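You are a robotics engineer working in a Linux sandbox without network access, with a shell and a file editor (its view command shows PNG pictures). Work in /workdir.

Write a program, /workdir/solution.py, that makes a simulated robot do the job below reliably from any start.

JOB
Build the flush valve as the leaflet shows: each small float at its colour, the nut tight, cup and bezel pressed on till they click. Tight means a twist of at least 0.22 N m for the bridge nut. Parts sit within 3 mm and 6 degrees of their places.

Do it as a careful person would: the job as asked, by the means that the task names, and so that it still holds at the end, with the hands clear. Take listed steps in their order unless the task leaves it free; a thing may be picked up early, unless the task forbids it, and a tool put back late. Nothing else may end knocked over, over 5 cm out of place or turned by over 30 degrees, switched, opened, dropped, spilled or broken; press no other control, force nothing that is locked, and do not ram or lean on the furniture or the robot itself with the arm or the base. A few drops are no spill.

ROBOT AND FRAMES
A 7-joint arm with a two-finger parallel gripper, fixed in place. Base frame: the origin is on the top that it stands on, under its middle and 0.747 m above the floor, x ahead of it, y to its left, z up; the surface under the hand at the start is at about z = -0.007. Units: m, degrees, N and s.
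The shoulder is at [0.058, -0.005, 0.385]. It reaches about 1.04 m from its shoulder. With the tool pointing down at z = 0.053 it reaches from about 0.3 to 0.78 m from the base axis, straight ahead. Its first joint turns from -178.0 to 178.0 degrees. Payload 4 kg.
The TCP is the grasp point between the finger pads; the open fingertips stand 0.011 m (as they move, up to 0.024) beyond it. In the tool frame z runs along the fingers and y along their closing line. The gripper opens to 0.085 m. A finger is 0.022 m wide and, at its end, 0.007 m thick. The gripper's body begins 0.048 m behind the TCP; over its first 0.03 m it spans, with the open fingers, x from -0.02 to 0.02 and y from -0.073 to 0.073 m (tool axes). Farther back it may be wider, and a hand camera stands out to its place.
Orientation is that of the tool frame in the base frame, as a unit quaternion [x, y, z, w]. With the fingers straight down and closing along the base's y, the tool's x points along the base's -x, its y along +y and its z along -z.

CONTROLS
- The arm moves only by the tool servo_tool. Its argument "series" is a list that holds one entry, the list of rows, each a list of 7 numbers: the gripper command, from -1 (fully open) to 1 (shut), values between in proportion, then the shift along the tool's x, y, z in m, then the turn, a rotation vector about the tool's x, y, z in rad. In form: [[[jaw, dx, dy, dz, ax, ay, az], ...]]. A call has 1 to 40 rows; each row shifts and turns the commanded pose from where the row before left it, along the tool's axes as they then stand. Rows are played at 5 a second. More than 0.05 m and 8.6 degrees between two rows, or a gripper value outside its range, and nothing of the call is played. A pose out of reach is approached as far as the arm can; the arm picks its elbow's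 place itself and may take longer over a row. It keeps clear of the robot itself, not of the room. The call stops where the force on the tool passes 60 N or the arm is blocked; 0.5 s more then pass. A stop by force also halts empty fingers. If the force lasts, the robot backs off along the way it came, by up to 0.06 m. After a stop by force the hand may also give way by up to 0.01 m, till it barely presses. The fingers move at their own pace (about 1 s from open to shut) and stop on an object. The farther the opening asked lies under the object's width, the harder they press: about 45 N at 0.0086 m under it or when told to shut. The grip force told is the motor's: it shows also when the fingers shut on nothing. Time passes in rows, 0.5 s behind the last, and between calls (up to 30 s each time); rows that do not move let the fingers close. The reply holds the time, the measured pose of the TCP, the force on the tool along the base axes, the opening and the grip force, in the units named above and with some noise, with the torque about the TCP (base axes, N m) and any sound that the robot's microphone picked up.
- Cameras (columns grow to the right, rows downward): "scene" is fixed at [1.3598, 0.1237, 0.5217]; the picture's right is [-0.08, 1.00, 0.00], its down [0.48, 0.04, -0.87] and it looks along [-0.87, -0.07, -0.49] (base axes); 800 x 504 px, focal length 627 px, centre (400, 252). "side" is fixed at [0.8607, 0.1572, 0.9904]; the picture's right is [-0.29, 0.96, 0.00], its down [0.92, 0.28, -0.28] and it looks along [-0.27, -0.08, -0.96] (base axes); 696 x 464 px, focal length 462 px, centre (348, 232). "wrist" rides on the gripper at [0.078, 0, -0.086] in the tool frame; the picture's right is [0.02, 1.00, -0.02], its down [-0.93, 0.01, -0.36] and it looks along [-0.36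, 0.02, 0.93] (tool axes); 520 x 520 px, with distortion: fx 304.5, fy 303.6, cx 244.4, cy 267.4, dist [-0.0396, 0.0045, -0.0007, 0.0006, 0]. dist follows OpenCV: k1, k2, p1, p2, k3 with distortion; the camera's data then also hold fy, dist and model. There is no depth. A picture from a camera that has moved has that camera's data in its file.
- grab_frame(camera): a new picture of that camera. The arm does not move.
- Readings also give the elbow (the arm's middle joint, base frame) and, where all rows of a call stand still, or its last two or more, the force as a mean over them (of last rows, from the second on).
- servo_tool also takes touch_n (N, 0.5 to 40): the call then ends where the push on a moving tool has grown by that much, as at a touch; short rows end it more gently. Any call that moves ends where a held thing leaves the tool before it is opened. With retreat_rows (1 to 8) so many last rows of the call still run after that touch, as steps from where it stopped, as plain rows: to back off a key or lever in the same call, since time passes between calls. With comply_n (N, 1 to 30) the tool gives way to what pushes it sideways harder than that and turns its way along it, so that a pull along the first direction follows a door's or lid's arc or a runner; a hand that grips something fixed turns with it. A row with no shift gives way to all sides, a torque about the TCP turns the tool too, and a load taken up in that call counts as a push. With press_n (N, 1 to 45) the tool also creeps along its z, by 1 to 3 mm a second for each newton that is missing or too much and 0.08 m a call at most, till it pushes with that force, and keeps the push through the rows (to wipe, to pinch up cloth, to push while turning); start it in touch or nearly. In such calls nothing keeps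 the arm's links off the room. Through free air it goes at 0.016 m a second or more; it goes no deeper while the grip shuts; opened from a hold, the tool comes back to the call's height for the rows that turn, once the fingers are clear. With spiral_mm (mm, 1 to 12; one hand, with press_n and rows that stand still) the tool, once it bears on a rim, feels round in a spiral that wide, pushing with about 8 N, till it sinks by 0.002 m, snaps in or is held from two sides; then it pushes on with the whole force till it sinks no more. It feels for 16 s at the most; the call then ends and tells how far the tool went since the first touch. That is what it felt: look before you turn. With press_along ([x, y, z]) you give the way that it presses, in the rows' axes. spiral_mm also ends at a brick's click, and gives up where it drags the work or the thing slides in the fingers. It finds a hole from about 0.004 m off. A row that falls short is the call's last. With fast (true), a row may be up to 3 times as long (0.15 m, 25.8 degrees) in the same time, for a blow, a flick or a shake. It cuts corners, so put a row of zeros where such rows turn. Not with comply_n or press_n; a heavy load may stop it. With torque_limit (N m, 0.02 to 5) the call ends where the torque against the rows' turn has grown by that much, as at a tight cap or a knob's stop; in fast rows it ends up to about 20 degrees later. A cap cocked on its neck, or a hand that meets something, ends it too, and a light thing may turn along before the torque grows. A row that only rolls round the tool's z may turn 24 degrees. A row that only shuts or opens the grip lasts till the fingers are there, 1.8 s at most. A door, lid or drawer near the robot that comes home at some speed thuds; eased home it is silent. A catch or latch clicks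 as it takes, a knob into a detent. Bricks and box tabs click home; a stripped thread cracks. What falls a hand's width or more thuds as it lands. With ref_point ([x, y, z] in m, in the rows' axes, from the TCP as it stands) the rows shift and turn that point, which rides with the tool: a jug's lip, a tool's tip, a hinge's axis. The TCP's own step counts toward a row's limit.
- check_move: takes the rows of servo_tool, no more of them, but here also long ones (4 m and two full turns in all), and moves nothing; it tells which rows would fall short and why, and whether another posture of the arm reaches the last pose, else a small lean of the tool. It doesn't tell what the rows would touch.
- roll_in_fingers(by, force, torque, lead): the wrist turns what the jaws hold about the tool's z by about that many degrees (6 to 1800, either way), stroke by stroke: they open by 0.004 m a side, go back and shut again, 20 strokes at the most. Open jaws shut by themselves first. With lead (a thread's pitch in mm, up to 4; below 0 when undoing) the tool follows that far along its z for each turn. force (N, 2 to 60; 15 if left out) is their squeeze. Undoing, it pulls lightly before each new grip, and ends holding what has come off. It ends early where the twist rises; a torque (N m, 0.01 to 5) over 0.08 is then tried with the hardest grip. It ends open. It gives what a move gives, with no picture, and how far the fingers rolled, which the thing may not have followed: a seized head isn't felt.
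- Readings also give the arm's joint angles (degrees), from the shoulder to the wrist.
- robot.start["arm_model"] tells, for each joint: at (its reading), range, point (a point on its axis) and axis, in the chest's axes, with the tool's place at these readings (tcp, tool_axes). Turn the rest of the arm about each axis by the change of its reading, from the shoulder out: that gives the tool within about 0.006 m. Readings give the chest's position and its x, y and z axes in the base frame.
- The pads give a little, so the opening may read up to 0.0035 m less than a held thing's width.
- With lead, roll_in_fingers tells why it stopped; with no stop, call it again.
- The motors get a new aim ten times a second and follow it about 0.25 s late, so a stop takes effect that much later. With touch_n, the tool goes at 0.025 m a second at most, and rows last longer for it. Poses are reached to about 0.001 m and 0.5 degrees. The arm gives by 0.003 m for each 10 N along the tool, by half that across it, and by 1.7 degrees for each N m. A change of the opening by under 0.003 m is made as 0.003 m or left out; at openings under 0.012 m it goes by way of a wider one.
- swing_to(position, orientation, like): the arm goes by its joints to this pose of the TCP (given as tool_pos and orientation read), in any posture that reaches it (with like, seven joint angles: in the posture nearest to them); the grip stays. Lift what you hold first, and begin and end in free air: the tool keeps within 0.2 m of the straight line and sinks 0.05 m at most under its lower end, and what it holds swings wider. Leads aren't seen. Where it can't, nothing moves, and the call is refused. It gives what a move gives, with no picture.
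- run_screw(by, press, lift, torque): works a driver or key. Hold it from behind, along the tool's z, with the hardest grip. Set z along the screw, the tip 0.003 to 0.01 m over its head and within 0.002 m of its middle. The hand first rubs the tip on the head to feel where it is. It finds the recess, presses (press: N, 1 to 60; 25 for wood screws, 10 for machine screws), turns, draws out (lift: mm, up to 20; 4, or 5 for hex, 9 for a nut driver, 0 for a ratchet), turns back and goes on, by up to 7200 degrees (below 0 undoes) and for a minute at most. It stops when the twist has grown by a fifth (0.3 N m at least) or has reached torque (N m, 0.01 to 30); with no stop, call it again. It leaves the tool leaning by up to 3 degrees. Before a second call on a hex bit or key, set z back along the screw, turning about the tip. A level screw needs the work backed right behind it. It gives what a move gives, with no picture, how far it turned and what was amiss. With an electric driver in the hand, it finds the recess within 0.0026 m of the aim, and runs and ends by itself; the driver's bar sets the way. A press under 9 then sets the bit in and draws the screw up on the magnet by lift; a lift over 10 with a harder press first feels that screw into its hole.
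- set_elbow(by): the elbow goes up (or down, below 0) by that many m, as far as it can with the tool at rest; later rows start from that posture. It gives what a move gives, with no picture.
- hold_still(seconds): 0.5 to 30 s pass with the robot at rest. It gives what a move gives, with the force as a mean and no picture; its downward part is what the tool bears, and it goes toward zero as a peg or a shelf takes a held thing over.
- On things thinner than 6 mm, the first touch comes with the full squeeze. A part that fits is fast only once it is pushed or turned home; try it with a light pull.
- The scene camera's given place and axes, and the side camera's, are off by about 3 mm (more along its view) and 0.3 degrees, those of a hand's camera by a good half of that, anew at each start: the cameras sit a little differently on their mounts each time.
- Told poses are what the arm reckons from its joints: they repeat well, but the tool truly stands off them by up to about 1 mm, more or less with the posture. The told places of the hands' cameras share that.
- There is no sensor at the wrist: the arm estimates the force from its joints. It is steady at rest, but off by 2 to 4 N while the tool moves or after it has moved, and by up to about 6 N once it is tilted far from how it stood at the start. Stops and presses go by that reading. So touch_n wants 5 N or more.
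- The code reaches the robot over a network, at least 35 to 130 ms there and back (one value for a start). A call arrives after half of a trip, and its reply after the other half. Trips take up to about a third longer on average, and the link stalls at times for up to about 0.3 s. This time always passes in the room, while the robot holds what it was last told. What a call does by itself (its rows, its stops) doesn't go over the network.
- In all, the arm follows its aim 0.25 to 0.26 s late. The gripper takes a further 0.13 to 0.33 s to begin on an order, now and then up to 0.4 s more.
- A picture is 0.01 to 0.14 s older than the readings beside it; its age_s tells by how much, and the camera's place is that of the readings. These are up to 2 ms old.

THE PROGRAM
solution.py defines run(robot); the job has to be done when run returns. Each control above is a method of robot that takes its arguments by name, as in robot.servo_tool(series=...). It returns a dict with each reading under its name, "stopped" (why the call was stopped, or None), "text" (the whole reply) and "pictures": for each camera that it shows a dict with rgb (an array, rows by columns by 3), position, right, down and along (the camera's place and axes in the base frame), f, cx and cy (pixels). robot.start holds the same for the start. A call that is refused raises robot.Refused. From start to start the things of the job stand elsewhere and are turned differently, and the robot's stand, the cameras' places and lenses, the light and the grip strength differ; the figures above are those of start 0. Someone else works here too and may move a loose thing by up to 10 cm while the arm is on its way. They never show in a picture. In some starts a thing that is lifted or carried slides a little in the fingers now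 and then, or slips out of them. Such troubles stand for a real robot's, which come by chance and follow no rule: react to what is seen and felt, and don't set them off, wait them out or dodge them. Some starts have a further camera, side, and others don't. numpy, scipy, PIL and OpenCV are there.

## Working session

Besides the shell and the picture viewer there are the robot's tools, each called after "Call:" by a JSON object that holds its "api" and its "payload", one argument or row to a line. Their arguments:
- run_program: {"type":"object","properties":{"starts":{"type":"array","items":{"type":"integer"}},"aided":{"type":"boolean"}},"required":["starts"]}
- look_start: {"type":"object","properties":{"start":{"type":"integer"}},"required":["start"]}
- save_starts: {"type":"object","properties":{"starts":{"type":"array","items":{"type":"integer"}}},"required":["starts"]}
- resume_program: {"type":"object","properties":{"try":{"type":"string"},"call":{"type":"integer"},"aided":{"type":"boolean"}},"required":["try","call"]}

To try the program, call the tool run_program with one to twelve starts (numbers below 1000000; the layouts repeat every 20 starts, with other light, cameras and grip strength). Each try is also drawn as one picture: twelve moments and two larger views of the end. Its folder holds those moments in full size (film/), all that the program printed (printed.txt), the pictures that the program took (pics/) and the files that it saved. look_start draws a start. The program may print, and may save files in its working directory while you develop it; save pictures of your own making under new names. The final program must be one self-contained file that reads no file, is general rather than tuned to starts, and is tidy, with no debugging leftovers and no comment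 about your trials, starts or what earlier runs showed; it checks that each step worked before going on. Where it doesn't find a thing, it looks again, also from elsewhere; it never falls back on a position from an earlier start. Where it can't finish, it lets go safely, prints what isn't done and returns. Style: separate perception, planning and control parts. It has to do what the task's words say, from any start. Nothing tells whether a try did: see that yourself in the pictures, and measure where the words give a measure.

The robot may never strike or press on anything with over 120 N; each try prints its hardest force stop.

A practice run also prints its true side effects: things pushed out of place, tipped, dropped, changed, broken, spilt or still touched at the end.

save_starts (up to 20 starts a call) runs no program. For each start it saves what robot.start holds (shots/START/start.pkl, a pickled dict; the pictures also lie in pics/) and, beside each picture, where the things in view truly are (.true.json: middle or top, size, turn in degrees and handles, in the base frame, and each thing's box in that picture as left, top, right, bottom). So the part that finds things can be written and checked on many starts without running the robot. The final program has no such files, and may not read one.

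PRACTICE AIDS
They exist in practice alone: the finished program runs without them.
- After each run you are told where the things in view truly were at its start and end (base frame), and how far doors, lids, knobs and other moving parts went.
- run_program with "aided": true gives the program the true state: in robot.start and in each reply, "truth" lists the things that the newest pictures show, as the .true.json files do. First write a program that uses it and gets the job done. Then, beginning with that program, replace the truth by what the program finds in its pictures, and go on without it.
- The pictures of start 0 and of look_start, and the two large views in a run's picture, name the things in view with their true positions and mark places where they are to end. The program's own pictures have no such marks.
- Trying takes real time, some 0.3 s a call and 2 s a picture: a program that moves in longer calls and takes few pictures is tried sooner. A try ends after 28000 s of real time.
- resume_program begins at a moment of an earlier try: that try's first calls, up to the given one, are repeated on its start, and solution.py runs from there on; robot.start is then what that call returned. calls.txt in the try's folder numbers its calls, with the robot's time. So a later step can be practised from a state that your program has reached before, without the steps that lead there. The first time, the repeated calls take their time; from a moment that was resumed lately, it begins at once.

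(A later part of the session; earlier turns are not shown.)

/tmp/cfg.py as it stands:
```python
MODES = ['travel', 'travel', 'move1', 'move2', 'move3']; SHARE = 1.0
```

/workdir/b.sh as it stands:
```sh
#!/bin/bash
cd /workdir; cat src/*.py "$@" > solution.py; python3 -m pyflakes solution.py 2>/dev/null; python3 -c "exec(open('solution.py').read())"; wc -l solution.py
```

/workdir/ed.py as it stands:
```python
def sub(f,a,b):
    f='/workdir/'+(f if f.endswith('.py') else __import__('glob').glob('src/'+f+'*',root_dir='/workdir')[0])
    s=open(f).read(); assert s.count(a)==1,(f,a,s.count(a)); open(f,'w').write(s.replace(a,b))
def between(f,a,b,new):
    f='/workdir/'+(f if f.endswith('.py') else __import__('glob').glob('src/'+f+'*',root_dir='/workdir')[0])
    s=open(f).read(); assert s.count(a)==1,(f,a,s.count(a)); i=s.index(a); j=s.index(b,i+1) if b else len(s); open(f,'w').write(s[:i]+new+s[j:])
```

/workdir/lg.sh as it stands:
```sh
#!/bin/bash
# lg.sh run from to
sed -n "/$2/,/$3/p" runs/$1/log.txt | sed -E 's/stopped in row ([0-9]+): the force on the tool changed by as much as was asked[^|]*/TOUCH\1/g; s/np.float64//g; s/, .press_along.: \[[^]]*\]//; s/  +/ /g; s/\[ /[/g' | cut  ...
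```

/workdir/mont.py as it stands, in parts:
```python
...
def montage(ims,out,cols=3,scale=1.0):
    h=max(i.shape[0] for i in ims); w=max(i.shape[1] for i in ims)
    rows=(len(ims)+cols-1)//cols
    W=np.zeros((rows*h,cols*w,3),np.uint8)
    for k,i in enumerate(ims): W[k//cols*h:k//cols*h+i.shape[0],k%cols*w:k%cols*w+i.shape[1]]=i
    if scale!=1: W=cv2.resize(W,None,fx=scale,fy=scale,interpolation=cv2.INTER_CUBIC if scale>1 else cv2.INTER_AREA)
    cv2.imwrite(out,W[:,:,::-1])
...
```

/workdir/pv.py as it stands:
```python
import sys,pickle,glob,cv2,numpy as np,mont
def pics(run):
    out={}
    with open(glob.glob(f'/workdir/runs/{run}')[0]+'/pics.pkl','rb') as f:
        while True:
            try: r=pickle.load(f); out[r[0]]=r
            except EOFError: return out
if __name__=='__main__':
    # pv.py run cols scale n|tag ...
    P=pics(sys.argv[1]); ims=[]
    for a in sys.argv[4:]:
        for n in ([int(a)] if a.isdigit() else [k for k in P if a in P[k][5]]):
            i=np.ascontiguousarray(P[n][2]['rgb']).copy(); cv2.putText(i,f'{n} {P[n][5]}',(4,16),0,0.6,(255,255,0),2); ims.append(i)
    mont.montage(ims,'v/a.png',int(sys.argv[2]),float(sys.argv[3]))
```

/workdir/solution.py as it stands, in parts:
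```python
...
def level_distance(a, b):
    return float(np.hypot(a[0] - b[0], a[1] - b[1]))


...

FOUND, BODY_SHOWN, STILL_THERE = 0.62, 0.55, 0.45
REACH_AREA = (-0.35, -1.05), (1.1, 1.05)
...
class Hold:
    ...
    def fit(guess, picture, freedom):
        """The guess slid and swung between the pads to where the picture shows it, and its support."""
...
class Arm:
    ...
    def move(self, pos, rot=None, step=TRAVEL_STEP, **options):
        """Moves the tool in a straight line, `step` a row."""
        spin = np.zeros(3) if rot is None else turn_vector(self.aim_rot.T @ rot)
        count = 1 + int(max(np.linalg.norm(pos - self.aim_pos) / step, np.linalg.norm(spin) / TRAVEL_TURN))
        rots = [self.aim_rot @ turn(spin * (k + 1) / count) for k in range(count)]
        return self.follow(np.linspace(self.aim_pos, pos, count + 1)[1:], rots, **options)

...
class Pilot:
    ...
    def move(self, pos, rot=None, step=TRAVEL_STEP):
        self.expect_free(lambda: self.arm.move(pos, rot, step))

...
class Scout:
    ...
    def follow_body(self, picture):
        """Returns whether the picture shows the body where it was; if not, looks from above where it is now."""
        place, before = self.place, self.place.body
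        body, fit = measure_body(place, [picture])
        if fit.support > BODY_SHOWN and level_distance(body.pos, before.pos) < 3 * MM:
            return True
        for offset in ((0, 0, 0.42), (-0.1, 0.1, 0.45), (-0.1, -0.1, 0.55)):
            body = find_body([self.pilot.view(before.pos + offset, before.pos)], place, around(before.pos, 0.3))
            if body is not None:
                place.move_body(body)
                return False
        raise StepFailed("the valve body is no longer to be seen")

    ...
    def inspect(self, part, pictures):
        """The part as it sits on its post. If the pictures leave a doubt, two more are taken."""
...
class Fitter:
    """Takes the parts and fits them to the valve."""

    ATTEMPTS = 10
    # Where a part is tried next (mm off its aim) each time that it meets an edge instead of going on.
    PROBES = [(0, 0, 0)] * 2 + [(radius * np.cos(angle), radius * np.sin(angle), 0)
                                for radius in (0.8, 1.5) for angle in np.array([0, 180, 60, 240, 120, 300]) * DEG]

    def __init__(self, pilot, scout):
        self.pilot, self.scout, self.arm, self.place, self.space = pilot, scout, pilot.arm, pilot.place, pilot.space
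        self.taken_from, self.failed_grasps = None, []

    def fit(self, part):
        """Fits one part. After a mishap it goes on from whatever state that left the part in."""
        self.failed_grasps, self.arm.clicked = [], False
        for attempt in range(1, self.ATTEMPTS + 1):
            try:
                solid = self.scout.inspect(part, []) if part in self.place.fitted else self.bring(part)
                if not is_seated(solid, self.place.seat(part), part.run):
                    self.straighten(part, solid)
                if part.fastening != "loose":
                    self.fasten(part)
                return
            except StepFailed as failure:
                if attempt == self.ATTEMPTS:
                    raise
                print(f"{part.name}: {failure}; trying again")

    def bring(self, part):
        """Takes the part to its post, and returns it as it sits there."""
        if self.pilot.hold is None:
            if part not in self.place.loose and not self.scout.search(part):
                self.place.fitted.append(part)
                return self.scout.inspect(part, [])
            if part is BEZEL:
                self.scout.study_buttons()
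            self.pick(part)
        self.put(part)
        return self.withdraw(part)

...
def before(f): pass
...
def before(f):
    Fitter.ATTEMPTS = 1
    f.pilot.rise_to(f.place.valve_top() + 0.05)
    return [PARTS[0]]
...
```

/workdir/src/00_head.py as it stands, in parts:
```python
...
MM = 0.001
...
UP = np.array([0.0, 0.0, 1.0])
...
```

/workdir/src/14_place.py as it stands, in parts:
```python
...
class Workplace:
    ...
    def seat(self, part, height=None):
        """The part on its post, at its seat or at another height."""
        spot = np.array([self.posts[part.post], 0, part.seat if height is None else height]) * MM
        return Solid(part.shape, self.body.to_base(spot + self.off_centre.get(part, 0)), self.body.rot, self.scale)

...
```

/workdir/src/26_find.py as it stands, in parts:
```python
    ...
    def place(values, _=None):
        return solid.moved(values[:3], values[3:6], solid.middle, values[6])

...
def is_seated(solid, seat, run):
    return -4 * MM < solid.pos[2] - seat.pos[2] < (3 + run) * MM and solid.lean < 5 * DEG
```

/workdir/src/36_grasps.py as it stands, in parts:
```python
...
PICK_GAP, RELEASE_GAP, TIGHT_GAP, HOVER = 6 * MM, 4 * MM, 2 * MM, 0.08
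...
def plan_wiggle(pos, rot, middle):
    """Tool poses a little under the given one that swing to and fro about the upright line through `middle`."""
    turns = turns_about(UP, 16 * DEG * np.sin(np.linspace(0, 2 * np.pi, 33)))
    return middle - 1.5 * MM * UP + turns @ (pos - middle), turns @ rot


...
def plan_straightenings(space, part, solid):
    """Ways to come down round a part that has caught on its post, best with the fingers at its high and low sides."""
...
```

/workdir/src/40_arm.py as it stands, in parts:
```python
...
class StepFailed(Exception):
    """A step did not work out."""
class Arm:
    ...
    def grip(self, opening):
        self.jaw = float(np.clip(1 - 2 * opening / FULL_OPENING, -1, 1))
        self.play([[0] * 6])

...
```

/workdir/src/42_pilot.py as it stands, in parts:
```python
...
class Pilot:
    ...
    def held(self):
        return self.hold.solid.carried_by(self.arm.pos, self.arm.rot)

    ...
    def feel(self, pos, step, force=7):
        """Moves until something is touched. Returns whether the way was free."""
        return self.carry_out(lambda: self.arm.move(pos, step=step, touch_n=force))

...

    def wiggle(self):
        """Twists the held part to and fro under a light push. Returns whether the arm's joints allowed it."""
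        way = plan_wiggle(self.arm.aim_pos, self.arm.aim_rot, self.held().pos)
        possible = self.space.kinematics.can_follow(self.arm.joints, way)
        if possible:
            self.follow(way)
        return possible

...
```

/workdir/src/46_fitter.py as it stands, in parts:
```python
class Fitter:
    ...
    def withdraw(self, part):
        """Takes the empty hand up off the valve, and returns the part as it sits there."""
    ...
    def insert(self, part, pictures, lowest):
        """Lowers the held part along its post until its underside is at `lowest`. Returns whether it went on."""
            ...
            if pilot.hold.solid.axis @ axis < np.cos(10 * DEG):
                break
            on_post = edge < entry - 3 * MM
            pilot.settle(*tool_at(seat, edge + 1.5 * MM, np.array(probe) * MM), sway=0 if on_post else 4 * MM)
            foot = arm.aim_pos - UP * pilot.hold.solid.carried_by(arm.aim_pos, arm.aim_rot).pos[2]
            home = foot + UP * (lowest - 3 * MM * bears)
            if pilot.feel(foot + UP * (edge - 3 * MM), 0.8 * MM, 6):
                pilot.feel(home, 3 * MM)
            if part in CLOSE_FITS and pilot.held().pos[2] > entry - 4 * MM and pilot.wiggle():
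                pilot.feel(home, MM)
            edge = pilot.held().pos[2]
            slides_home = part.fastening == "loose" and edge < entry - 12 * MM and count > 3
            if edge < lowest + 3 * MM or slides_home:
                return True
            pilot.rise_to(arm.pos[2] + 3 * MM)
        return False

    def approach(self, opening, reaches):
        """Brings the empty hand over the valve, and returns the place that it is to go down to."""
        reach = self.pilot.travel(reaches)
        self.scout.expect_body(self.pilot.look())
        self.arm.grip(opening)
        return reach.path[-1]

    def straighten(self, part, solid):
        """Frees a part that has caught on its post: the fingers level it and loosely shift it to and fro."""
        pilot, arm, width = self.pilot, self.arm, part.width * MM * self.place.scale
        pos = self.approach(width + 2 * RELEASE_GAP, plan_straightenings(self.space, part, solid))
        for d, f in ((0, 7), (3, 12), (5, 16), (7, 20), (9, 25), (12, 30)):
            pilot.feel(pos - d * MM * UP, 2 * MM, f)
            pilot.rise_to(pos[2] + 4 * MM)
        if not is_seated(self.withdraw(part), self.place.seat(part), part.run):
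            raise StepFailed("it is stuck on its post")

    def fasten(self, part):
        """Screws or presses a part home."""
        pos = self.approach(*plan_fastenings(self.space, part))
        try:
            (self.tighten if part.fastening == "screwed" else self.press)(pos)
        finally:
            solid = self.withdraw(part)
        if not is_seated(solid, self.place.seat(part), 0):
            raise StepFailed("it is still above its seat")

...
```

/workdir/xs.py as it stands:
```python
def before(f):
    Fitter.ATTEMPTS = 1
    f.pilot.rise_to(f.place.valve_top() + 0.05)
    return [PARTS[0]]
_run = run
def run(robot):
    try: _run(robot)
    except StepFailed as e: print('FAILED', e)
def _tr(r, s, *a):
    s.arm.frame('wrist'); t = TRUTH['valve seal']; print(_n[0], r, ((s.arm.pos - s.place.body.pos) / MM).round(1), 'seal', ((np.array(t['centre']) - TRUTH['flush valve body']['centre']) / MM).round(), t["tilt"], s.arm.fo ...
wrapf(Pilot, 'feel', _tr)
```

```bash
cd /workdir && ./lg.sh 053_start320 '#24 ' '#46 ' 210 | grep -v picture; grep -m1 "survey" runs/050_start320/log.txt; cat > zoom.py <<'EOF'
import sys; sys.path.insert(0,'/workdir')
from pv import *
P=pics(sys.argv[1]); ims=[]
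for n in map(int,sys.argv[2:]):
    i=np.ascontiguousarray(P[n][2]['rgb']); m=(i[...,0].astype(int)-i[...,1]>50)&(i[...,1]<90); ys,xs=np.nonzero(m); cx,cy=int(np.median(xs)),int(np.median(ys))
    c=cv2.getRectSubPix(i,(190,190),(cx,cy)); c=cv2.resize(c,(440,440),interpolation=cv2.INTER_CUBIC); cv2.putText(c,f'{n} {P[n][5]}',(4,16),0,0.6,(255,255,0),2); ims.append(c); print(n,P[n][4]['valve seal'])
mont.montage(ims,'/workdir/v/a.png',4,0.9)
EOF
python3 zoom.py 053_start320 13 28 35 38
```

```text
 #24 servo touch_n=25 p [599.1 32.4 131.9] e [0. 0. 0.] F [-1.5 -1.6 9.2] Mz 0.09 w 43.2/1 
 #26 servo p [598.5 32.2 134. ] e [0. 0. 0.] F [0.1 -0.2 -0.3] Mz 0.01 w 42.8/0 
 #27 servo touch_n=30 p [598.7 32.9 130.9] e [0. 0. 0.] F [-5.6 -1.3 15.7] Mz 0.11 w 43.9/4 
 #29 servo p [598.5 32.4 131.4] e [0. 0. 0.] F [-0.9 -0.2 2.7] Mz -0.01 w 42.8/0 
 #30 servo p [598.4 32.8 164.5] e [0. 0. 0.] F [0. -0.7 -0.2] Mz -0.12 w 42.8/0 stopped in row 3: the held thing left the tool; the commanded pose is now the measured one 
 #31 servo p [598.3 32.4 205.4] e [-0.2 0. -0.1] F [0.4 -0.9 0.9] Mz -0.15 w 42.8/0 
 #32 servo p [598.3 32.5 205.2] e [-0.2 0.1 -0.3] F [0.3 -0.9 0.9] Mz -0.15 w 85.3/0 
 #33 servo p [570.2 89.9 205.4] e [-0.4 -0.1 -0.1] F [-0.9 -0.7 0.9] Mz 0.04 w 85.3/0 
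 #35 servo p [535.6 18. 206. ] e [-0.5 0.2 0.5] F [-0.8 -1.2 1. ] Mz -0.01 w 85.3/0 
body 1 [-0.15 0.13 0.03] [0.16 -0.04 0.02 0. ] sup 0.67
body 2 [-0.07 0.12 0.04] [0.23 -0.02 0.02 0.01] sup 0.66
on post valve seal [0.03 -0.39 84.16] lean 2.3 sup 0.68 TRUE d[0.3 -0.3 84.1] tilt 3
 #37 servo p [528.5 99.4 191. ] e [0.3 0.7 -0.2] F [-0.7 -0.9 -0.8] Mz 0.1 w 85.3/0 
travel n=94 cost 0.8 tilt 40 gap 0 q [13. 45. -34. 113. -99. -64. 32.]
 #39 servo p [600.5 17.3 222.7] e [-0.8 -0.2 0.2] F [-0.2 0.4 0.9] Mz 0.01 w 85.3/0 
travel n=77 cost 1.1 tilt 0 gap 0 q [-27. 56. -60. 81. -130. -72. 112.]
body 4 [0.03 0.04 -0.26] [-0.05 -0.04 -0. 0.05] sup 0.65
on post valve seal [0.02 -0.42 84.04] lean 2.6 sup 0.66 TRUE d[0.3 -0.4 84.1] tilt 3
FAILED it is stuck on its post
survey scale 0.968 z -7.1 {'tube': 0, 'orange': np.float32(-50.0), 'green': np.float32(50.0)}
13 {'name': 'valve seal', 'centre': [0.6, 0.032, 0.112], 'size': [0.054, 0.054, 0.013], 'yaw': 62.0, 'tilt': 18, 'foot_top_z': [0.1, 0.124]}
28 {'name': 'valve seal', 'centre': [0.599, 0.032, 0.113], 'size': [0.054, 0.054, 0.013], 'yaw': 62.0, 'tilt': 4, 'foot_top_z': [0.104, 0.122]}Traceback (most recent call last):
  File "/workdir/zoom.py", line 5, in <module>
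    i=np.ascontiguousarray(P[n][2]['rgb']); m=(i[...,0].astype(int)-i[...,1]>50)&(i[...,1]<90); ys,xs=np.nonzero(m); cx,cy=int(np.median(xs)),int(np.median(ys))
                           ~^^^
KeyError: 35
```

View /workdir/v/a.png

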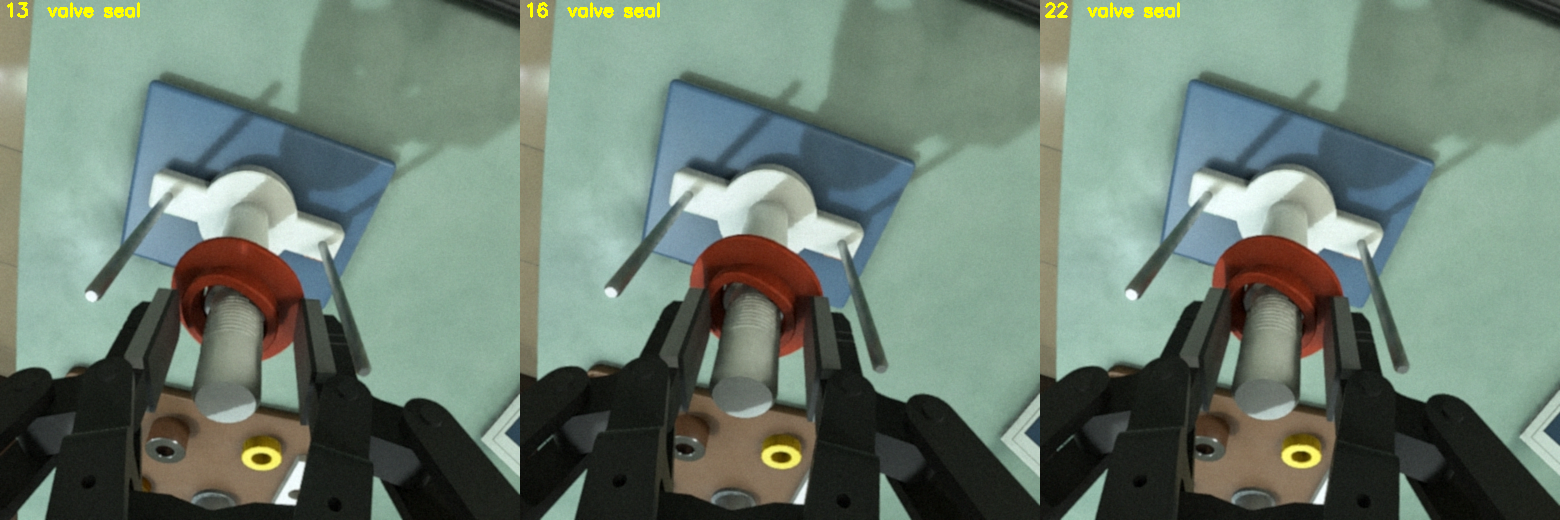

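```bash
cd /workdir && cat > /tmp/e.py <<'EOF'
import sys; sys.path.insert(0,'/workdir')
from ed import *
between('46','    def straighten','    def fasten','''    def straighten(self, part, solid):
        """Frees a part that has caught on its post: the fingers level it and loosely shift it to and fro."""
        pilot, arm, width = self.pilot, self.arm, part.width * MM * self.place.scale
        pos = self.approach(width + 2 * RELEASE_GAP, plan_straightenings(self.space, part, solid))
        pilot.feel(pos, 2 * MM)
        arm.grip(width - 2 * MM)
        for _ in range(4):
            pilot.wiggle(self.place.seat(part).pos)
            if pilot.feel(pos - 15 * MM * UP, MM):
                break
        arm.grip(width + 2 * RELEASE_GAP)
        if not is_seated(self.withdraw(part), self.place.seat(part), part.run):
            raise StepFailed("it is stuck on its post")

''')
sub('42','''def wiggle(self):
        """Twists the held part to and fro under a light push. Returns whether the arm's joints allowed it."""
        way = plan_wiggle(self.arm.aim_pos, self.arm.aim_rot, self.held().pos)''','''def wiggle(self, middle):
        """Twists the hand to and fro about a point, under a light push. Returns whether the joints allowed it."""
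        way = plan_wiggle(self.arm.aim_pos, self.arm.aim_rot, middle)''')
sub('46','and pilot.wiggle():','and pilot.wiggle(pilot.held().pos):')
EOF
python3 /tmp/e.py; python3 rs.py 050_start320 99 0 xs.py
```

```text
2397 solution.py
```

Call:
{"api": "resume_program", "payload": {
  "try": "050_start320",
  "call": 99,
  "aided": true
}}

```text
start 320: the program ran to its end; ended at 305 s after 30 calls; force stops 0; side effects: none; picture: runs/054_start320/film.png
truly, at the start (base frame, m): flush valve body middle [0.599, 0.032, 0.074], turned -130.0 degrees; valve seal middle [0.857, -0.123, 0.003], turned 142.0 degrees; valve piston middle [0.277, 0.209, 0.009], turned -69.0 degrees; main float middle [0.789, -0.04, 0.016], turned 149.0 degrees; long float stop middle [0.426, 0.266, 0.019], turned 138.0 degrees; half flush float middle [0.659, -0.186, 0.01], turned -45.0 degrees; short float stop middle [0.721, -0.121, 0.006], turned 167.0 degrees; full flush float middle [0.736, -0.255, 0.01], turned 147.0 degrees; valve bridge middle [0.276, 0.108, 0.001], turned -37.0 degrees; ring button middle [0.413, 0.193, 0.009], turned 120.0 degrees; centre button middle [0.722, -0.16, 0.013], turned -21.0 degrees; bridge nut middle [0.358, 0.118, 0.003], turned -59.0 degrees; button cup middle [0.789, -0.177, 0.011], turned 69.0 degrees; button bezel middle [0.339, 0.291, 0.004], turned -25.0 degrees; flush valve leaflet middle [0.408, -0.29, 0.125], turned 145.0 degrees; float tray middle [0.76, -0.167, -0.002], turned 142.0 degrees
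truly, at the end (base frame, m): flush valve body middle [0.599, 0.032, 0.074], turned -130.0 degrees; valve seal middle [0.599, 0.031, 0.03], turned 79.0 degrees; valve piston middle [0.277, 0.209, 0.009], turned -69.0 degrees; main float middle [0.789, -0.04, 0.016], turned 149.0 degrees; long float stop middle [0.426, 0.266, 0.019], turned 138.0 degrees; half flush float middle [0.659, -0.186, 0.01], turned -45.0 degrees; short float stop middle [0.721, -0.121, 0.006], turned 167.0 degrees; full flush float middle [0.736, -0.255, 0.01], turned 147.0 degrees; valve bridge middle [0.276, 0.108, 0.001], turned -37.0 degrees; ring button middle [0.413, 0.193, 0.009], turned 120.0 degrees; centre button middle [0.722, -0.16, 0.013], turned -21.0 degrees; bridge nut middle [0.358, 0.118, 0.003], turned -59.0 degrees; button cup middle [0.789, -0.177, 0.011], turned 69.0 degrees; button bezel middle [0.339, 0.291, 0.004], turned -25.0 degrees; button tray middle [0.349, 0.183, -0.002], turned 143.0 degrees; flush valve leaflet middle [0.408, -0.29, 0.125], turned 145.0 degrees
13 False [ -0.1  -1.3 142.9] seal [ 1.  0. 38.] 18 [ 0.3 -1.   2.3]
18 False [  0.6   0.8 145. ] seal [ 0.  1. 37.] 16 [-0.9 -0.6  2.2]
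21 True [  0.6  -0.4 126.5] seal [  0.  -1. -44.] 0 [-0.6  1.  -0.1]
STRAIGHTENED 28
fitted valve seal 28
```

```bash
cd /workdir && python3 rs.py 046_start324 104 0 xs.py
```

```text
2397 solution.py
```

Call:
{"api": "resume_program", "payload": {
  "try": "046_start324",
  "call": 104,
  "aided": true
}}

```text
start 324: the program ran to its end; ended at 290 s after 27 calls; force stops 0; side effects: none; picture: runs/055_start324/film.png
truly, at the start (base frame, m): flush valve body middle [0.504, 0.08, 0.08], turned 78.0 degrees; valve seal middle [0.794, -0.049, 0.009], turned 147.0 degrees; valve piston middle [0.726, 0.013, 0.015], turned 174.0 degrees; main float middle [0.262, 0.245, 0.022], turned 121.0 degrees; long float stop middle [0.664, -0.098, 0.025], turned -112.0 degrees; half flush float middle [0.596, -0.147, 0.016], turned 36.0 degrees; short float stop middle [0.66, -0.023, 0.012], turned 111.0 degrees; full flush float middle [0.667, -0.198, 0.016], turned -73.0 degrees; valve bridge middle [0.254, 0.172, 0.007], turned -44.0 degrees; ring button middle [0.372, 0.257, 0.015], turned -176.0 degrees; centre button middle [0.383, 0.309, 0.019], turned 26.0 degrees; bridge nut middle [0.311, 0.209, 0.009], turned 92.0 degrees; button cup middle [0.747, -0.102, 0.017], turned 23.0 degrees; button bezel middle [0.322, 0.32, 0.01], turned -130.0 degrees; flush valve leaflet middle [0.343, -0.183, 0.131], turned 145.0 degrees; float tray middle [0.704, -0.099, 0.004], turned 147.0 degrees
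truly, at the end (base frame, m): flush valve body middle [0.504, 0.08, 0.08], turned 78.0 degrees; valve seal middle [0.504, 0.08, 0.036], turned -58.0 degrees; valve piston middle [0.726, 0.013, 0.015], turned 174.0 degrees; main float middle [0.262, 0.245, 0.022], turned 121.0 degrees; long float stop middle [0.664, -0.098, 0.025], turned -112.0 degrees; half flush float middle [0.596, -0.147, 0.016], turned 36.0 degrees; short float stop middle [0.654, -0.02, 0.012], turned 102.0 degrees; full flush float middle [0.667, -0.198, 0.016], turned -73.0 degrees; valve bridge middle [0.254, 0.172, 0.007], turned -44.0 degrees; ring button middle [0.372, 0.257, 0.015], turned -176.0 degrees; centre button middle [0.383, 0.309, 0.019], turned 26.0 degrees; bridge nut middle [0.311, 0.209, 0.009], turned 92.0 degrees; button cup middle [0.747, -0.102, 0.017], turned 23.0 degrees; button bezel middle [0.322, 0.32, 0.01], turned -130.0 degrees; button tray middle [0.316, 0.258, 0.004], turned 138.0 degrees; flush valve leaflet middle [0.343, -0.183, 0.131], turned 145.0 degrees
14 True [ -0.5  -0.1 138.2] seal [  0.   0. -44.] 0 [-0.2 -2.6  0.5]
18 True [ -0.8  -0.4 124.5] seal [  0.   0. -44.] 0 [-1.5  0.3 -0.4]
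STRAIGHTENED 25
fitted valve seal 25
```

```bash
cd /workdir && python3 rs.py 046_start323 61 0 xs.py
```

```text
2397 solution.py
```

Call:
{"api": "resume_program", "payload": {
  "try": "046_start323",
  "call": 61,
  "aided": true
}}

```text
start 323: the program ran to its end; ended at 192 s after 26 calls; force stops 0; side effects: none; picture: runs/056_start323/film.png
truly, at the start (base frame, m): flush valve body middle [0.4, 0.458, 0.085], turned 97.0 degrees; valve seal middle [0.645, 0.591, 0.01], turned -176.0 degrees; valve piston middle [0.567, 0.573, 0.016], turned 63.0 degrees; main float middle [0.669, 0.493, 0.023], turned -37.0 degrees; long float stop middle [0.076, 0.566, 0.026], turned -124.0 degrees; half flush float middle [0.576, 0.398, 0.017], turned -72.0 degrees; short float stop middle [0.519, 0.481, 0.013], turned -49.0 degrees; full flush float middle [0.65, 0.427, 0.017], turned 122.0 degrees; valve bridge middle [0.128, 0.37, 0.008], turned -159.0 degrees; ring button middle [0.099, 0.514, 0.016], turned 45.0 degrees; centre button middle [0.58, 0.465, 0.02], turned 178.0 degrees; bridge nut middle [0.133, 0.456, 0.01], turned -18.0 degrees; button cup middle [0.066, 0.409, 0.018], turned -89.0 degrees; button bezel middle [0.011, 0.485, 0.011], turned 155.0 degrees; flush valve leaflet middle [0.4, 0.159, 0.132], turned 177.0 degrees; button tray middle [0.079, 0.449, 0.005], turned -155.0 degrees
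truly, at the end (base frame, m): flush valve body middle [0.4, 0.458, 0.085], turned 97.0 degrees; valve seal middle [0.399, 0.458, 0.038], turned -108.0 degrees; valve piston middle [0.567, 0.573, 0.016], turned 63.0 degrees; main float middle [0.669, 0.493, 0.023], turned -37.0 degrees; long float stop middle [0.076, 0.566, 0.026], turned -124.0 degrees; half flush float middle [0.576, 0.398, 0.017], turned -72.0 degrees; short float stop middle [0.519, 0.481, 0.013], turned -49.0 degrees; full flush float middle [0.65, 0.427, 0.017], turned 122.0 degrees; valve bridge middle [0.128, 0.37, 0.008], turned -159.0 degrees; ring button middle [0.099, 0.514, 0.016], turned 45.0 degrees; centre button middle [0.58, 0.465, 0.02], turned 178.0 degrees; bridge nut middle [0.133, 0.456, 0.01], turned -18.0 degrees; button cup middle [0.066, 0.409, 0.018], turned -89.0 degrees; button bezel middle [0.011, 0.485, 0.011], turned 155.0 degrees; flush valve leaflet middle [0.4, 0.159, 0.132], turned 177.0 degrees; float tray middle [0.6, 0.498, 0.005], turned -176.0 degrees
13 True [ -0.3  -0.3 142.7] seal [ -1.   0. -47.] 0 [0.3 1.5 0.2]
17 True [  0.3   0.1 130.9] seal [ -1.   0. -47.] 0 [1.6 0.4 0.1]
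STRAIGHTENED 24
fitted valve seal 24
```

```bash
cd /workdir && python3 rs.py 050_start320 85 0 xs.py
```

```text
2397 solution.py
```

Call:
{"api": "resume_program", "payload": {
  "try": "050_start320",
  "call": 85,
  "aided": true
}}

```text
start 320: the program ran to its end; ended at 283 s after 32 calls; force stops 0; side effects: none; picture: runs/057_start320/film.png
truly, at the start (base frame, m): flush valve body middle [0.599, 0.032, 0.074], turned -130.0 degrees; valve seal middle [0.857, -0.123, 0.003], turned 142.0 degrees; valve piston middle [0.277, 0.209, 0.009], turned -69.0 degrees; main float middle [0.789, -0.04, 0.016], turned 149.0 degrees; long float stop middle [0.426, 0.266, 0.019], turned 138.0 degrees; half flush float middle [0.659, -0.186, 0.01], turned -45.0 degrees; short float stop middle [0.721, -0.121, 0.006], turned 167.0 degrees; full flush float middle [0.736, -0.255, 0.01], turned 147.0 degrees; valve bridge middle [0.276, 0.108, 0.001], turned -37.0 degrees; ring button middle [0.413, 0.193, 0.009], turned 120.0 degrees; centre button middle [0.722, -0.16, 0.013], turned -21.0 degrees; bridge nut middle [0.358, 0.118, 0.003], turned -59.0 degrees; button cup middle [0.789, -0.177, 0.011], turned 69.0 degrees; button bezel middle [0.339, 0.291, 0.004], turned -25.0 degrees; flush valve leaflet middle [0.408, -0.29, 0.125], turned 145.0 degrees; float tray middle [0.76, -0.167, -0.002], turned 142.0 degrees
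truly, at the end (base frame, m): flush valve body middle [0.599, 0.032, 0.074], turned -130.0 degrees; valve seal middle [0.599, 0.033, 0.03], turned 68.0 degrees; valve piston middle [0.277, 0.209, 0.009], turned -69.0 degrees; main float middle [0.789, -0.04, 0.016], turned 149.0 degrees; long float stop middle [0.426, 0.266, 0.019], turned 138.0 degrees; half flush float middle [0.659, -0.186, 0.01], turned -45.0 degrees; short float stop middle [0.721, -0.121, 0.006], turned 167.0 degrees; full flush float middle [0.736, -0.255, 0.01], turned 147.0 degrees; valve bridge middle [0.276, 0.108, 0.001], turned -37.0 degrees; ring button middle [0.413, 0.193, 0.009], turned 120.0 degrees; centre button middle [0.722, -0.16, 0.013], turned -21.0 degrees; bridge nut middle [0.358, 0.118, 0.003], turned -59.0 degrees; button cup middle [0.789, -0.177, 0.011], turned 69.0 degrees; button bezel middle [0.339, 0.291, 0.004], turned -25.0 degrees; button tray middle [0.349, 0.183, -0.002], turned 143.0 degrees; flush valve leaflet middle [0.408, -0.29, 0.125], turned 145.0 degrees
13 True [  0.5  -0.3 143.2] seal [ 2.  1. 41.] 7 [-2.4 -0.3  4.3]
17 False [  0.9   0.2 144. ] seal [ 0.  1. 41.] 6 [ 0.2 -1.2  2.7]
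20 False [  1.2  -0.1 139.8] seal [ 0.  1. 38.] 0 [1.  0.  1.3]
23 True [ -0.2  -0.8 130.5] seal [-1.  0. 29.] 1 [ 2.6 -1.   1.9]
STRAIGHTENED 30
fitted valve seal 30
```

```bash
cd /workdir && cat > /tmp/e.py <<'EOF'
import sys; sys.path.insert(0,'/workdir')
from ed import *
between('46','    def straighten','    def fasten','''    def straighten(self, part, solid):
        """Frees a part that has caught on its post: the fingers level it, centre it and work it down a little."""
        pilot, arm, seat = self.pilot, self.arm, self.place.seat(part)
        width = part.width * MM * seat.scale
        pos = self.approach(width + 2 * RELEASE_GAP, plan_straightenings(self.space, part, solid))
        pilot.feel(pos, 2 * MM)
        arm.grip(width - 2 * MM)
        for _ in range(4):
            if part.is_round and part.post == "tube":
                pilot.wiggle(seat.pos)
            if pilot.feel(pos - 15 * MM * UP, MM):
                break
        arm.grip(width + 2 * RELEASE_GAP)
        if not is_seated(self.withdraw(part), self.place.seat(part), part.run):
            raise StepFailed("it is stuck on its post")

''')
EOF
python3 /tmp/e.py; ./b.sh dbg.py /tmp/cfg.py xdrop2.py
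```

```text
2402 solution.py
```

Call:
{"api": "run_program", "payload": {
  "starts": [321,322,325],
  "aided": true
}}

```text
start 321: the program ran to its end; ended at 2896 s after 1070 calls; force stops 0; side effects: none; picture: runs/058_start321/film.png
truly, at the start (base frame, m): flush valve body middle [0.519, -0.114, 0.077], turned -86.0 degrees; valve seal middle [0.841, -0.283, 0.009], turned 129.0 degrees; valve piston middle [0.754, -0.216, 0.015], turned -155.0 degrees; main float middle [0.344, 0.15, 0.022], turned 180.0 degrees; long float stop middle [0.513, 0.128, 0.024], turned 69.0 degrees; half flush float middle [0.683, -0.377, 0.016], turned 127.0 degrees; short float stop middle [0.693, -0.218, 0.012], turned -29.0 degrees; full flush float middle [0.611, -0.321, 0.016], turned 121.0 degrees; valve bridge middle [0.292, 0.029, 0.007], turned -56.0 degrees; ring button middle [0.445, 0.057, 0.015], turned 107.0 degrees; centre button middle [0.685, -0.269, 0.019], turned -165.0 degrees; bridge nut middle [0.367, 0.064, 0.009], turned -109.0 degrees; button cup middle [0.755, -0.353, 0.017], turned -2.0 degrees; button bezel middle [0.419, 0.208, 0.01], turned -131.0 degrees; flush valve leaflet middle [0.372, -0.338, 0.131], turned 122.0 degrees; button tray middle [0.383, 0.109, 0.005], turned 121.0 degrees
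truly, at the end (base frame, m): flush valve body middle [0.519, -0.114, 0.077], turned -85.0 degrees; valve seal middle [0.518, -0.114, 0.034], turned 154.0 degrees; valve piston middle [0.518, -0.114, 0.053], turned 105.0 degrees; main float middle [0.519, -0.114, 0.083], turned 140.0 degrees; long float stop middle [0.516, -0.068, 0.05], turned -38.0 degrees; half flush float middle [0.516, -0.068, 0.084], turned 20.0 degrees; short float stop middle [0.523, -0.16, 0.038], turned 103.0 degrees; full flush float middle [0.523, -0.161, 0.06], turned -115.0 degrees; valve bridge middle [0.519, -0.114, 0.116], turned -86.0 degrees; ring button middle [0.518, -0.114, 0.171], turned 47.0 degrees; centre button middle [0.518, -0.113, 0.174], turned 75.0 degrees; bridge nut middle [0.519, -0.114, 0.127], turned 155.0 degrees; button cup middle [0.519, -0.114, 0.158], turned -12.0 degrees; button bezel middle [0.519, -0.114, 0.168], turned -13.0 degrees; flush valve leaflet middle [0.372, -0.338, 0.131], turned 122.0 degrees
DROP valve seal move3 from [  1.  -0. 189.] to [-0.  1. 38.] tilt 0 44
valve piston: it is no longer where it was #55; trying again
HEARD thud 68
DROP valve piston travel from [ 37. -65. 186.] to [  36. -151.   13.] tilt 0 72
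valve piston: it slipped out of the fingers #71; trying again
DROP main float move3 from [  0.   0. 190.] to [-0.  0. 91.] tilt 0 135
DROP short float stop move3 from [-50.  -0. 189.] to [-49.  -0.  42.] tilt 0 163
DROP long float stop move3 from [ 49.  -0. 189.] to [49. -1. 55.] tilt 0 191
HEARD thud 215
DROP full flush float move3 from [-50.  -1. 188.] to [-54. -27.  28.] tilt 180 219
full flush float: it is not on its post #229; trying again
HEARD thud 280
DROP half flush float travel from [ 26. -83. 186.] to [ -80. -164.   15.] tilt 90 284
half flush float: it slipped out of the fingers #283; trying again
RESCUE 113 293
half flush float: it has to be taken another way #310; trying again
DROP valve bridge travel from [170. 216. 138.] to [178. 192.   9.] tilt 180 368
valve bridge: it slipped out of the fingers #367; trying again
HEARD thud 422
DROP bridge nut travel from [136.  34. 189.] to [135.  35.   7.] tilt 0 426
bridge nut: it slipped out of the fingers #425; trying again
HEARD thud 495
DROP button cup travel from [-176. -139.  179.] to [-110.   95.   15.] tilt 0 499
button cup: it slipped out of the fingers #498; trying again
HEARD thud 563
DROP ring button travel from [ 61.  58. 237.] to [70. 72. 22.] tilt 33 567
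ring button: it slipped out of the fingers #566; trying again
HEARD thud 623
DROP centre button move2 from [-65.  25. 219.] to [-134.   46.    9.] tilt 90 627
centre button: it slipped out of the fingers #626; trying again
RESCUE 111 636
centre button: it has to be taken another way #656; trying again
DROP button bezel move3 from [ -1.  -1. 226.] to [ -5.   2. 191.] tilt 24 723
button bezel: it is stuck on its post #758; trying again
button bezel: it is stuck on its post #784; trying again
button bezel: it is not on its post #816; trying again
HEARD thud 952
button bezel: it is not on its post #961; trying again
The flush valve is built.

start 322: the program ran to its end; ended at 1540 s after 765 calls; force stops 0; side effects: none; picture: runs/058_start322/film.png
truly, at the start (base frame, m): flush valve body middle [0.524, 0.109, 0.086], turned 11.0 degrees; valve seal middle [0.815, -0.041, 0.009], turned 149.0 degrees; valve piston middle [0.742, 0.0, 0.016], turned -156.0 degrees; main float middle [0.765, -0.102, 0.023], turned -89.0 degrees; long float stop middle [0.713, -0.089, 0.026], turned -81.0 degrees; half flush float middle [0.654, -0.146, 0.017], turned -52.0 degrees; short float stop middle [0.656, -0.032, 0.013], turned 159.0 degrees; full flush float middle [0.713, -0.16, 0.017], turned 150.0 degrees; valve bridge middle [0.286, 0.228, 0.007], turned -51.0 degrees; ring button middle [0.435, 0.237, 0.016], turned -131.0 degrees; centre button middle [0.463, 0.292, 0.02], turned 100.0 degrees; bridge nut middle [0.362, 0.221, 0.01], turned 12.0 degrees; button cup middle [0.312, 0.303, 0.018], turned 137.0 degrees; button bezel middle [0.404, 0.356, 0.01], turned 4.0 degrees; button tray middle [0.366, 0.275, 0.004], turned 134.0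 degrees
truly, at the end (base frame, m): flush valve body middle [0.524, 0.109, 0.086], turned 11.0 degrees; valve seal middle [0.524, 0.109, 0.038], turned 164.0 degrees; valve piston middle [0.524, 0.109, 0.059], turned -59.0 degrees; main float middle [0.524, 0.108, 0.093], turned -71.0 degrees; long float stop middle [0.473, 0.099, 0.055], turned 100.0 degrees; half flush float middle [0.473, 0.099, 0.094], turned 134.0 degrees; short float stop middle [0.575, 0.119, 0.042], turned 180.0 degrees; full flush float middle [0.576, 0.119, 0.067], turned 14.0 degrees; valve bridge middle [0.524, 0.108, 0.13], turned -168.0 degrees; ring button middle [0.525, 0.109, 0.191], turned -77.0 degrees; centre button middle [0.525, 0.109, 0.195], turned 99.0 degrees; bridge nut middle [0.524, 0.109, 0.142], turned -107.0 degrees; button cup middle [0.524, 0.109, 0.177], turned 91.0 degrees; button bezel middle [0.524, 0.109, 0.188], turned 1.0 degrees; flush valve leaflet middle [0.325, -0.126, 0.131], turned 140.0 degrees
HEARD thud 33
DROP valve seal travel from [ 228. -192.  123.] to [ 228. -193.   10.] tilt 0 37
valve seal: it slipped out of the fingers #36; trying again
DROP valve piston move3 from [  0.  -0. 186.] to [-0.  1. 58.] tilt 0 97
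DROP main float move3 from [  1.   1. 187.] to [ 0. -0. 91.] tilt 0 125
HEARD thud 144
DROP short float stop travel from [  97. -158.  102.] to [  97. -158.   14.] tilt 0 148
short float stop: it slipped out of the fingers #147; trying again
HEARD thud 200
DROP long float stop travel from [-81.  28. 187.] to [-102.   57.   14.] tilt 72 204
long float stop: it slipped out of the fingers #203; trying again
DROP full flush float move3 from [ 49.   0. 188.] to [ 64. -30.  28.] tilt 90 265
full flush float: it is not on its post #275; trying again
HEARD thud 326
DROP half flush float move1 from [-98.  39. 188.] to [-92.  64.  19.] tilt 64 330
half flush float: it slipped out of the fingers #329; trying again
HEARD thud 384
DROP valve bridge travel from [-165.  160.  170.] to [-204.  144.    8.] tilt 180 388
valve bridge: it slipped out of the fingers #387; trying again
DRAG 402
valve bridge: it is no longer where it was #405; trying again
DRAG 410
valve bridge: it is no longer where it was #413; trying again
HEARD thud 466
DROP bridge nut move2 from [-47. -38. 188.] to [-54. -34.  21.] tilt 180 470
bridge nut: it slipped out of the fingers #469; trying again
bridge nut: it would not go on #503; trying again
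HEARD thud 570
DROP button cup travel from [-150.  235.  122.] to [-149.  233.   19.] tilt 0 574
button cup: it slipped out of the fingers #573; trying again
ring button: the valve is no longer where it was #642; trying again
ring button: the valve is no longer where it was #647; trying again
ring button: the valve is no longer where it was #654; trying again
ring button: the valve is no longer where it was #663; trying again
DROP centre button move3 from [  0.   0. 215.] to [  0.   1. 189.] tilt 0 705
button bezel: the valve is no longer where it was #729; trying again
The flush valve is built.

start 325: the program ran to its end; ended at 1636 s after 786 calls; force stops 0; side effects: none; picture: runs/058_start325/film.png
truly, at the start (base frame, m): flush valve body middle [0.564, -0.108, 0.072], turned -13.0 degrees; valve seal middle [0.84, -0.308, 0.004], turned 126.0 degrees; valve piston middle [0.771, -0.351, 0.01], turned 150.0 degrees; main float middle [0.349, 0.103, 0.017], turned 162.0 degrees; long float stop middle [0.505, 0.161, 0.02], turned 27.0 degrees; half flush float middle [0.635, -0.321, 0.011], turned 170.0 degrees; short float stop middle [0.715, -0.275, 0.008], turned 147.0 degrees; full flush float middle [0.708, -0.405, 0.011], turned -144.0 degrees; valve bridge middle [0.312, 0.041, 0.003], turned 135.0 degrees; ring button middle [0.457, 0.114, 0.01], turned -51.0 degrees; centre button middle [0.675, -0.321, 0.014], turned 39.0 degrees; bridge nut middle [0.433, 0.026, 0.005], turned 174.0 degrees; button cup middle [0.762, -0.226, 0.012], turned -49.0 degrees; button bezel middle [0.399, 0.198, 0.005], turned 110.0 degrees; button tray middle [0.396, 0.108, 0.0], turned 138.0 degrees
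truly, at the end (base frame, m): flush valve body middle [0.564, -0.108, 0.072], turned -13.0 degrees; valve seal middle [0.564, -0.108, 0.03], turned 46.0 degrees; valve piston middle [0.564, -0.108, 0.048], turned 121.0 degrees; main float middle [0.564, -0.108, 0.079], turned -91.0 degrees; long float stop middle [0.519, -0.098, 0.046], turned 167.0 degrees; half flush float middle [0.519, -0.097, 0.08], turned 140.0 degrees; short float stop middle [0.609, -0.118, 0.034], turned 139.0 degrees; full flush float middle [0.609, -0.118, 0.056], turned -103.0 degrees; valve bridge middle [0.564, -0.108, 0.112], turned 166.0 degrees; ring button middle [0.564, -0.108, 0.166], turned 23.0 degrees; centre button middle [0.564, -0.108, 0.17], turned -54.0 degrees; bridge nut middle [0.564, -0.108, 0.122], turned -131.0 degrees; button cup middle [0.564, -0.108, 0.153], turned -27.0 degrees; button bezel middle [0.564, -0.108, 0.163], turned 4.0 degrees; flush valve leaflet middle [0.309, -0.221, 0.127], turned 132.0 degrees
HEARD thud 33
DROP valve seal travel from [-175.   83.  184.] to [-173.   74.   15.] tilt 27 37
valve seal: it slipped out of the fingers #36; trying again
HEARD thud 94
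DROP valve piston move2 from [ 55.  43. 190.] to [55. 43. 27.] tilt 0 98
valve piston: it slipped out of the fingers #97; trying again
HEARD thud 153
DROP main float move1 from [ 54. -42. 190.] to [  55. -104.   26.] tilt 90 157
main float: it slipped out of the fingers #156; trying again
DROP short float stop move3 from [-49.   0. 190.] to [-50.  -1.  42.] tilt 0 225
HEARD thud 247
DROP long float stop move2 from [ 77.  66. 189.] to [ 88. 100.   7.] tilt 90 251
long float stop: it slipped out of the fingers #250; trying again
RESCUE 10 260
long float stop: it has to be taken another way #277; trying again
DROP full flush float move3 from [-50.  -0. 191.] to [-51.  -1.  66.] tilt 0 341
HEARD thud 363
DROP half flush float move2 from [104.  43. 190.] to [166. -25.  15.] tilt 90 367
half flush float: it slipped out of the fingers #366; trying again
RESCUE 68 376
half flush float: it has to be taken another way #395; trying again
DROP valve bridge move3 from [  0.   1. 190.] to [ -1.  -0. 127.] tilt 0 458
HEARD thud 478
DROP bridge nut travel from [ 63. -70. 189.] to [ 62. -73.  15.] tilt 151 482
bridge nut: it slipped out of the fingers #481; trying again
HEARD thud 549
DROP button cup move1 from [ 69.   8. 190.] to [181.  33.  15.] tilt 0 553
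button cup: it slipped out of the fingers #552; trying again
HEARD thud 622
DROP ring button move1 from [ 69.   8. 207.] to [307. -17.  13.] tilt 180 626
ring button: it slipped out of the fingers #625; trying again
DROP centre button move3 from [  3.  -2. 219.] to [  3.  -2. 190.] tilt 180 696
DROP button bezel move1 from [ 69.   7. 228.] to [ 30. 121.   7.] tilt 0 727
button bezel: it slipped out of the fingers #726; trying again
The flush valve is built.
```

```bash
cd /workdir && ./lg.sh 058_start322 '#632 ' '#680 ' 150 | grep -vE "servo"; python3 pv.py 058_start322 4 0.8 640 642 645 668
```

```text
 #635 picture close_on ring button t=1329
 #637 picture pick ring button t=1331
hold True sup 0.77/0.80 SLID [-0.62 0. -1.38] -0.0 TRUE d[0.1 0.3 2.1] tilt 0
travel n=42 cost 3.3 tilt 30 gap 0 q [-57. 43. -74. 125. 45. 25. 13.]
 #640 picture put ring button t=1338
hold True sup 0.80/0.80 TRUE d[0.9 0.6 2.6] tilt 0
body 1 [-3.02 -0.31 0.03] [0.05 -0. 0.01 0. ] sup 0.81
travel n=106 cost 0.3 tilt 10 gap 0 q [-44. 34. -72. 104. 33. 58. 7.]
 #642 picture follow_body ring button t=1340
hold True sup 0.80/0.80 TRUE d[1.4 1.5 1.6] tilt 20
FAILED the valve is no longer where it was
travel n=42 cost 3.1 tilt 30 gap 0 q [-57. 42. -73. 125. 44. 24. 15.]
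 #645 picture put ring button t=1344
hold True sup 0.80/0.80 TRUE d[0.2 0.8 1.7] tilt 0
body 1 [-2.97 -0.49 0.02] [-0.05 -0. 0.01 0. ] sup 0.81
travel n=106 cost 0.3 tilt 10 gap 0 q [-44. 34. -71. 103. 33. 59. 7.]
 #647 picture follow_body ring button t=1346
hold True sup 0.83/0.80 TRUE d[0.6 1.3 2.1] tilt 20
FAILED the valve is no longer where it was
travel n=42 cost 3.1 tilt 30 gap 0 q [-57. 42. -73. 125. 43. 25. 15.]
 #650 picture put ring button t=1350
hold True sup 0.82/0.80 TRUE d[0.8 0.9 2.7] tilt 0
body 1 [-3.07 -0.23 0.03] [-0.1 0. 0.01 0. ] sup 0.83
travel n=106 cost 0.3 tilt 10 gap 0 q [-43. 34. -71. 103. 33. 59. 7.]
 #652 picture follow_body ring button t=1353
hold True sup 0.83/0.80 TRUE d[1.1 0.9 1.7] tilt 20
travel n=87 cost 0.7 tilt -10 gap 0 q [-19. 43. -83. 88. 52. 90. 70.]
 #654 picture follow_body ring button t=1358
hold True sup 0.74/0.80 TRUE d[-1.4 1.3 1.9] tilt 40
FAILED the valve is no longer where it was
travel n=22 cost 3.3 tilt 30 gap 0 q [-18. 37. -32. 101. 56. 25. -53.]
 #657 picture put ring button t=1366
hold True sup 0.78/0.80 TRUE d[0.9 0.7 2.5] tilt 1
body 1 [0.65 0.17 0. ] [0.34 -0. -0. 0. ] sup 0.15
travel n=66 cost 0.3 tilt 10 gap 0 q [-26. 44. -48. 71. 36. 69. -21.]
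 #659 picture follow_body ring button t=1369
hold True sup 0.75/0.80 TRUE d[1.4 -0.1 2.4] tilt 20
travel n=86 cost 0.6 tilt 30 gap 0 q [8. 31. -27. 89. 49. 64. -99.]
 #661 picture follow_body ring button t=1373
hold True sup 0.83/0.80 TRUE d[-0.1 0. 2.3] tilt 0
travel n=78 cost 0.5 tilt 20 gap 0 q [-60. 38. -70. 73. 26. 74. 27.]
 #663 picture follow_body ring button t=1378
hold True sup 0.78/0.80 TRUE d[1.2 0.5 2.6] tilt 10
FAILED the valve is no longer where it was
travel n=42 cost 3.3 tilt 30 gap 0 q [-56. 39. -70. 125. 34. 22. 24.]
 #666 picture put ring button t=1384
hold True sup 0.82/0.80 TRUE d[0.9 1. 2. ] tilt 0
body 1 [-1.4 1.84 0.03] [0.24 0.01 0. 0. ] sup 0.74
 #668 picture put ring button t=1385
hold True sup 0.76/0.80 TRUE d[0.6 0.3 2. ] tilt 0
body 1 [1.7 1.75 0.04] [1.81 0. -0.01 0. ] sup 0.59
body 2 [1.16 2.44 0.04] [0.14 -0. -0.01 0. ] sup 0.70
fitted button cup 2 [0.01 0.16 -0. ] TRUE d[-0.2 0.6 0.9] tilt 0
felt True part at [0.8 -0.2 191.4]
 #671 picture insert ring button t=1389
hold True sup 0.73/0.80 TRUE d[0.8 0.7 2.7] tilt 0
body 3 [0.61 0.02 0.06] [0.01 -0. 0. 0. ] sup 0.70
fitted button cup 3 [-0.6 0.15 -0. ] TRUE d[-0.8 0.6 0.9] tilt 0
felt True part at [-0.7 0.1 184. ]
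felt True part at [-0.9 0.6 175.2]
```

```bash
cd /workdir && cat > /tmp/e.py <<'EOF'
import sys; sys.path.insert(0,'/workdir')
from ed import *
sub('44','''        if fit.support > BODY_SHOWN and level_distance(body.pos, before.pos) < 3 * MM:
''','''        # Views from opposite sides differ a little, but a poor fit that is also off is a sign of a larger move.
        leeway = 5.5 * MM if fit.support > CLEARLY_SHOWN else 3 * MM
        if fit.support > BODY_SHOWN and level_distance(body.pos, before.pos) < leeway:
''')
sub('26','FOUND, BODY_SHOWN, STILL_THERE = 0.62, 0.55, 0.45','CLEARLY_SHOWN, FOUND, BODY_SHOWN, STILL_THERE = 0.66, 0.62, 0.55, 0.45')
sub('46','    ATTEMPTS = 10\n','    ATTEMPTS, VAIN_SEARCHES = 14, 3\n')
sub('46','self.taken_from, self.failed_grasps = None, []','self.taken_from, self.failed_grasps, self.vain_searches = None, [], 0')
sub('46','self.failed_grasps, self.arm.clicked = [], False','self.failed_grasps, self.vain_searches, self.arm.clicked = [], 0, False')
sub('46','if attempt == self.ATTEMPTS:','if attempt == self.ATTEMPTS or self.vain_searches == self.VAIN_SEARCHES:')
sub('46','''                self.place.fitted.append(part)
                return self.scout.inspect(part, [])''','''                # It may have dropped onto its post.
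                self.vain_searches += 1
                self.place.fitted.append(part)
                return self.scout.inspect(part, [])''')
EOF
python3 /tmp/e.py; ./b.sh; python3 lint.py; awk 'length>120' solution.py; grep -h "^body 1" runs/04[3-6]*/log.txt runs/058*/log.txt | sed -E 's/[][]/ /g' | awk '{d=sqrt($3*$3+$4*$4); s=$NF; if (d>2.5 && s>0.4) printf "%.1f/%.2f ", d, s}'
```

```text
2313 solution.py
undefined top self
2.8/0.69 2.7/0.69 2.5/0.85 3.0/0.81 3.0/0.81 3.1/0.83 3.0/0.76 3.0/0.75 2.6/0.81 3.0/0.69 
```

```bash
cd /workdir && cp solution.py cand_059.py && rm -rf src_bak_059 && cp -r src src_bak_059
```

```text
(no output)
```

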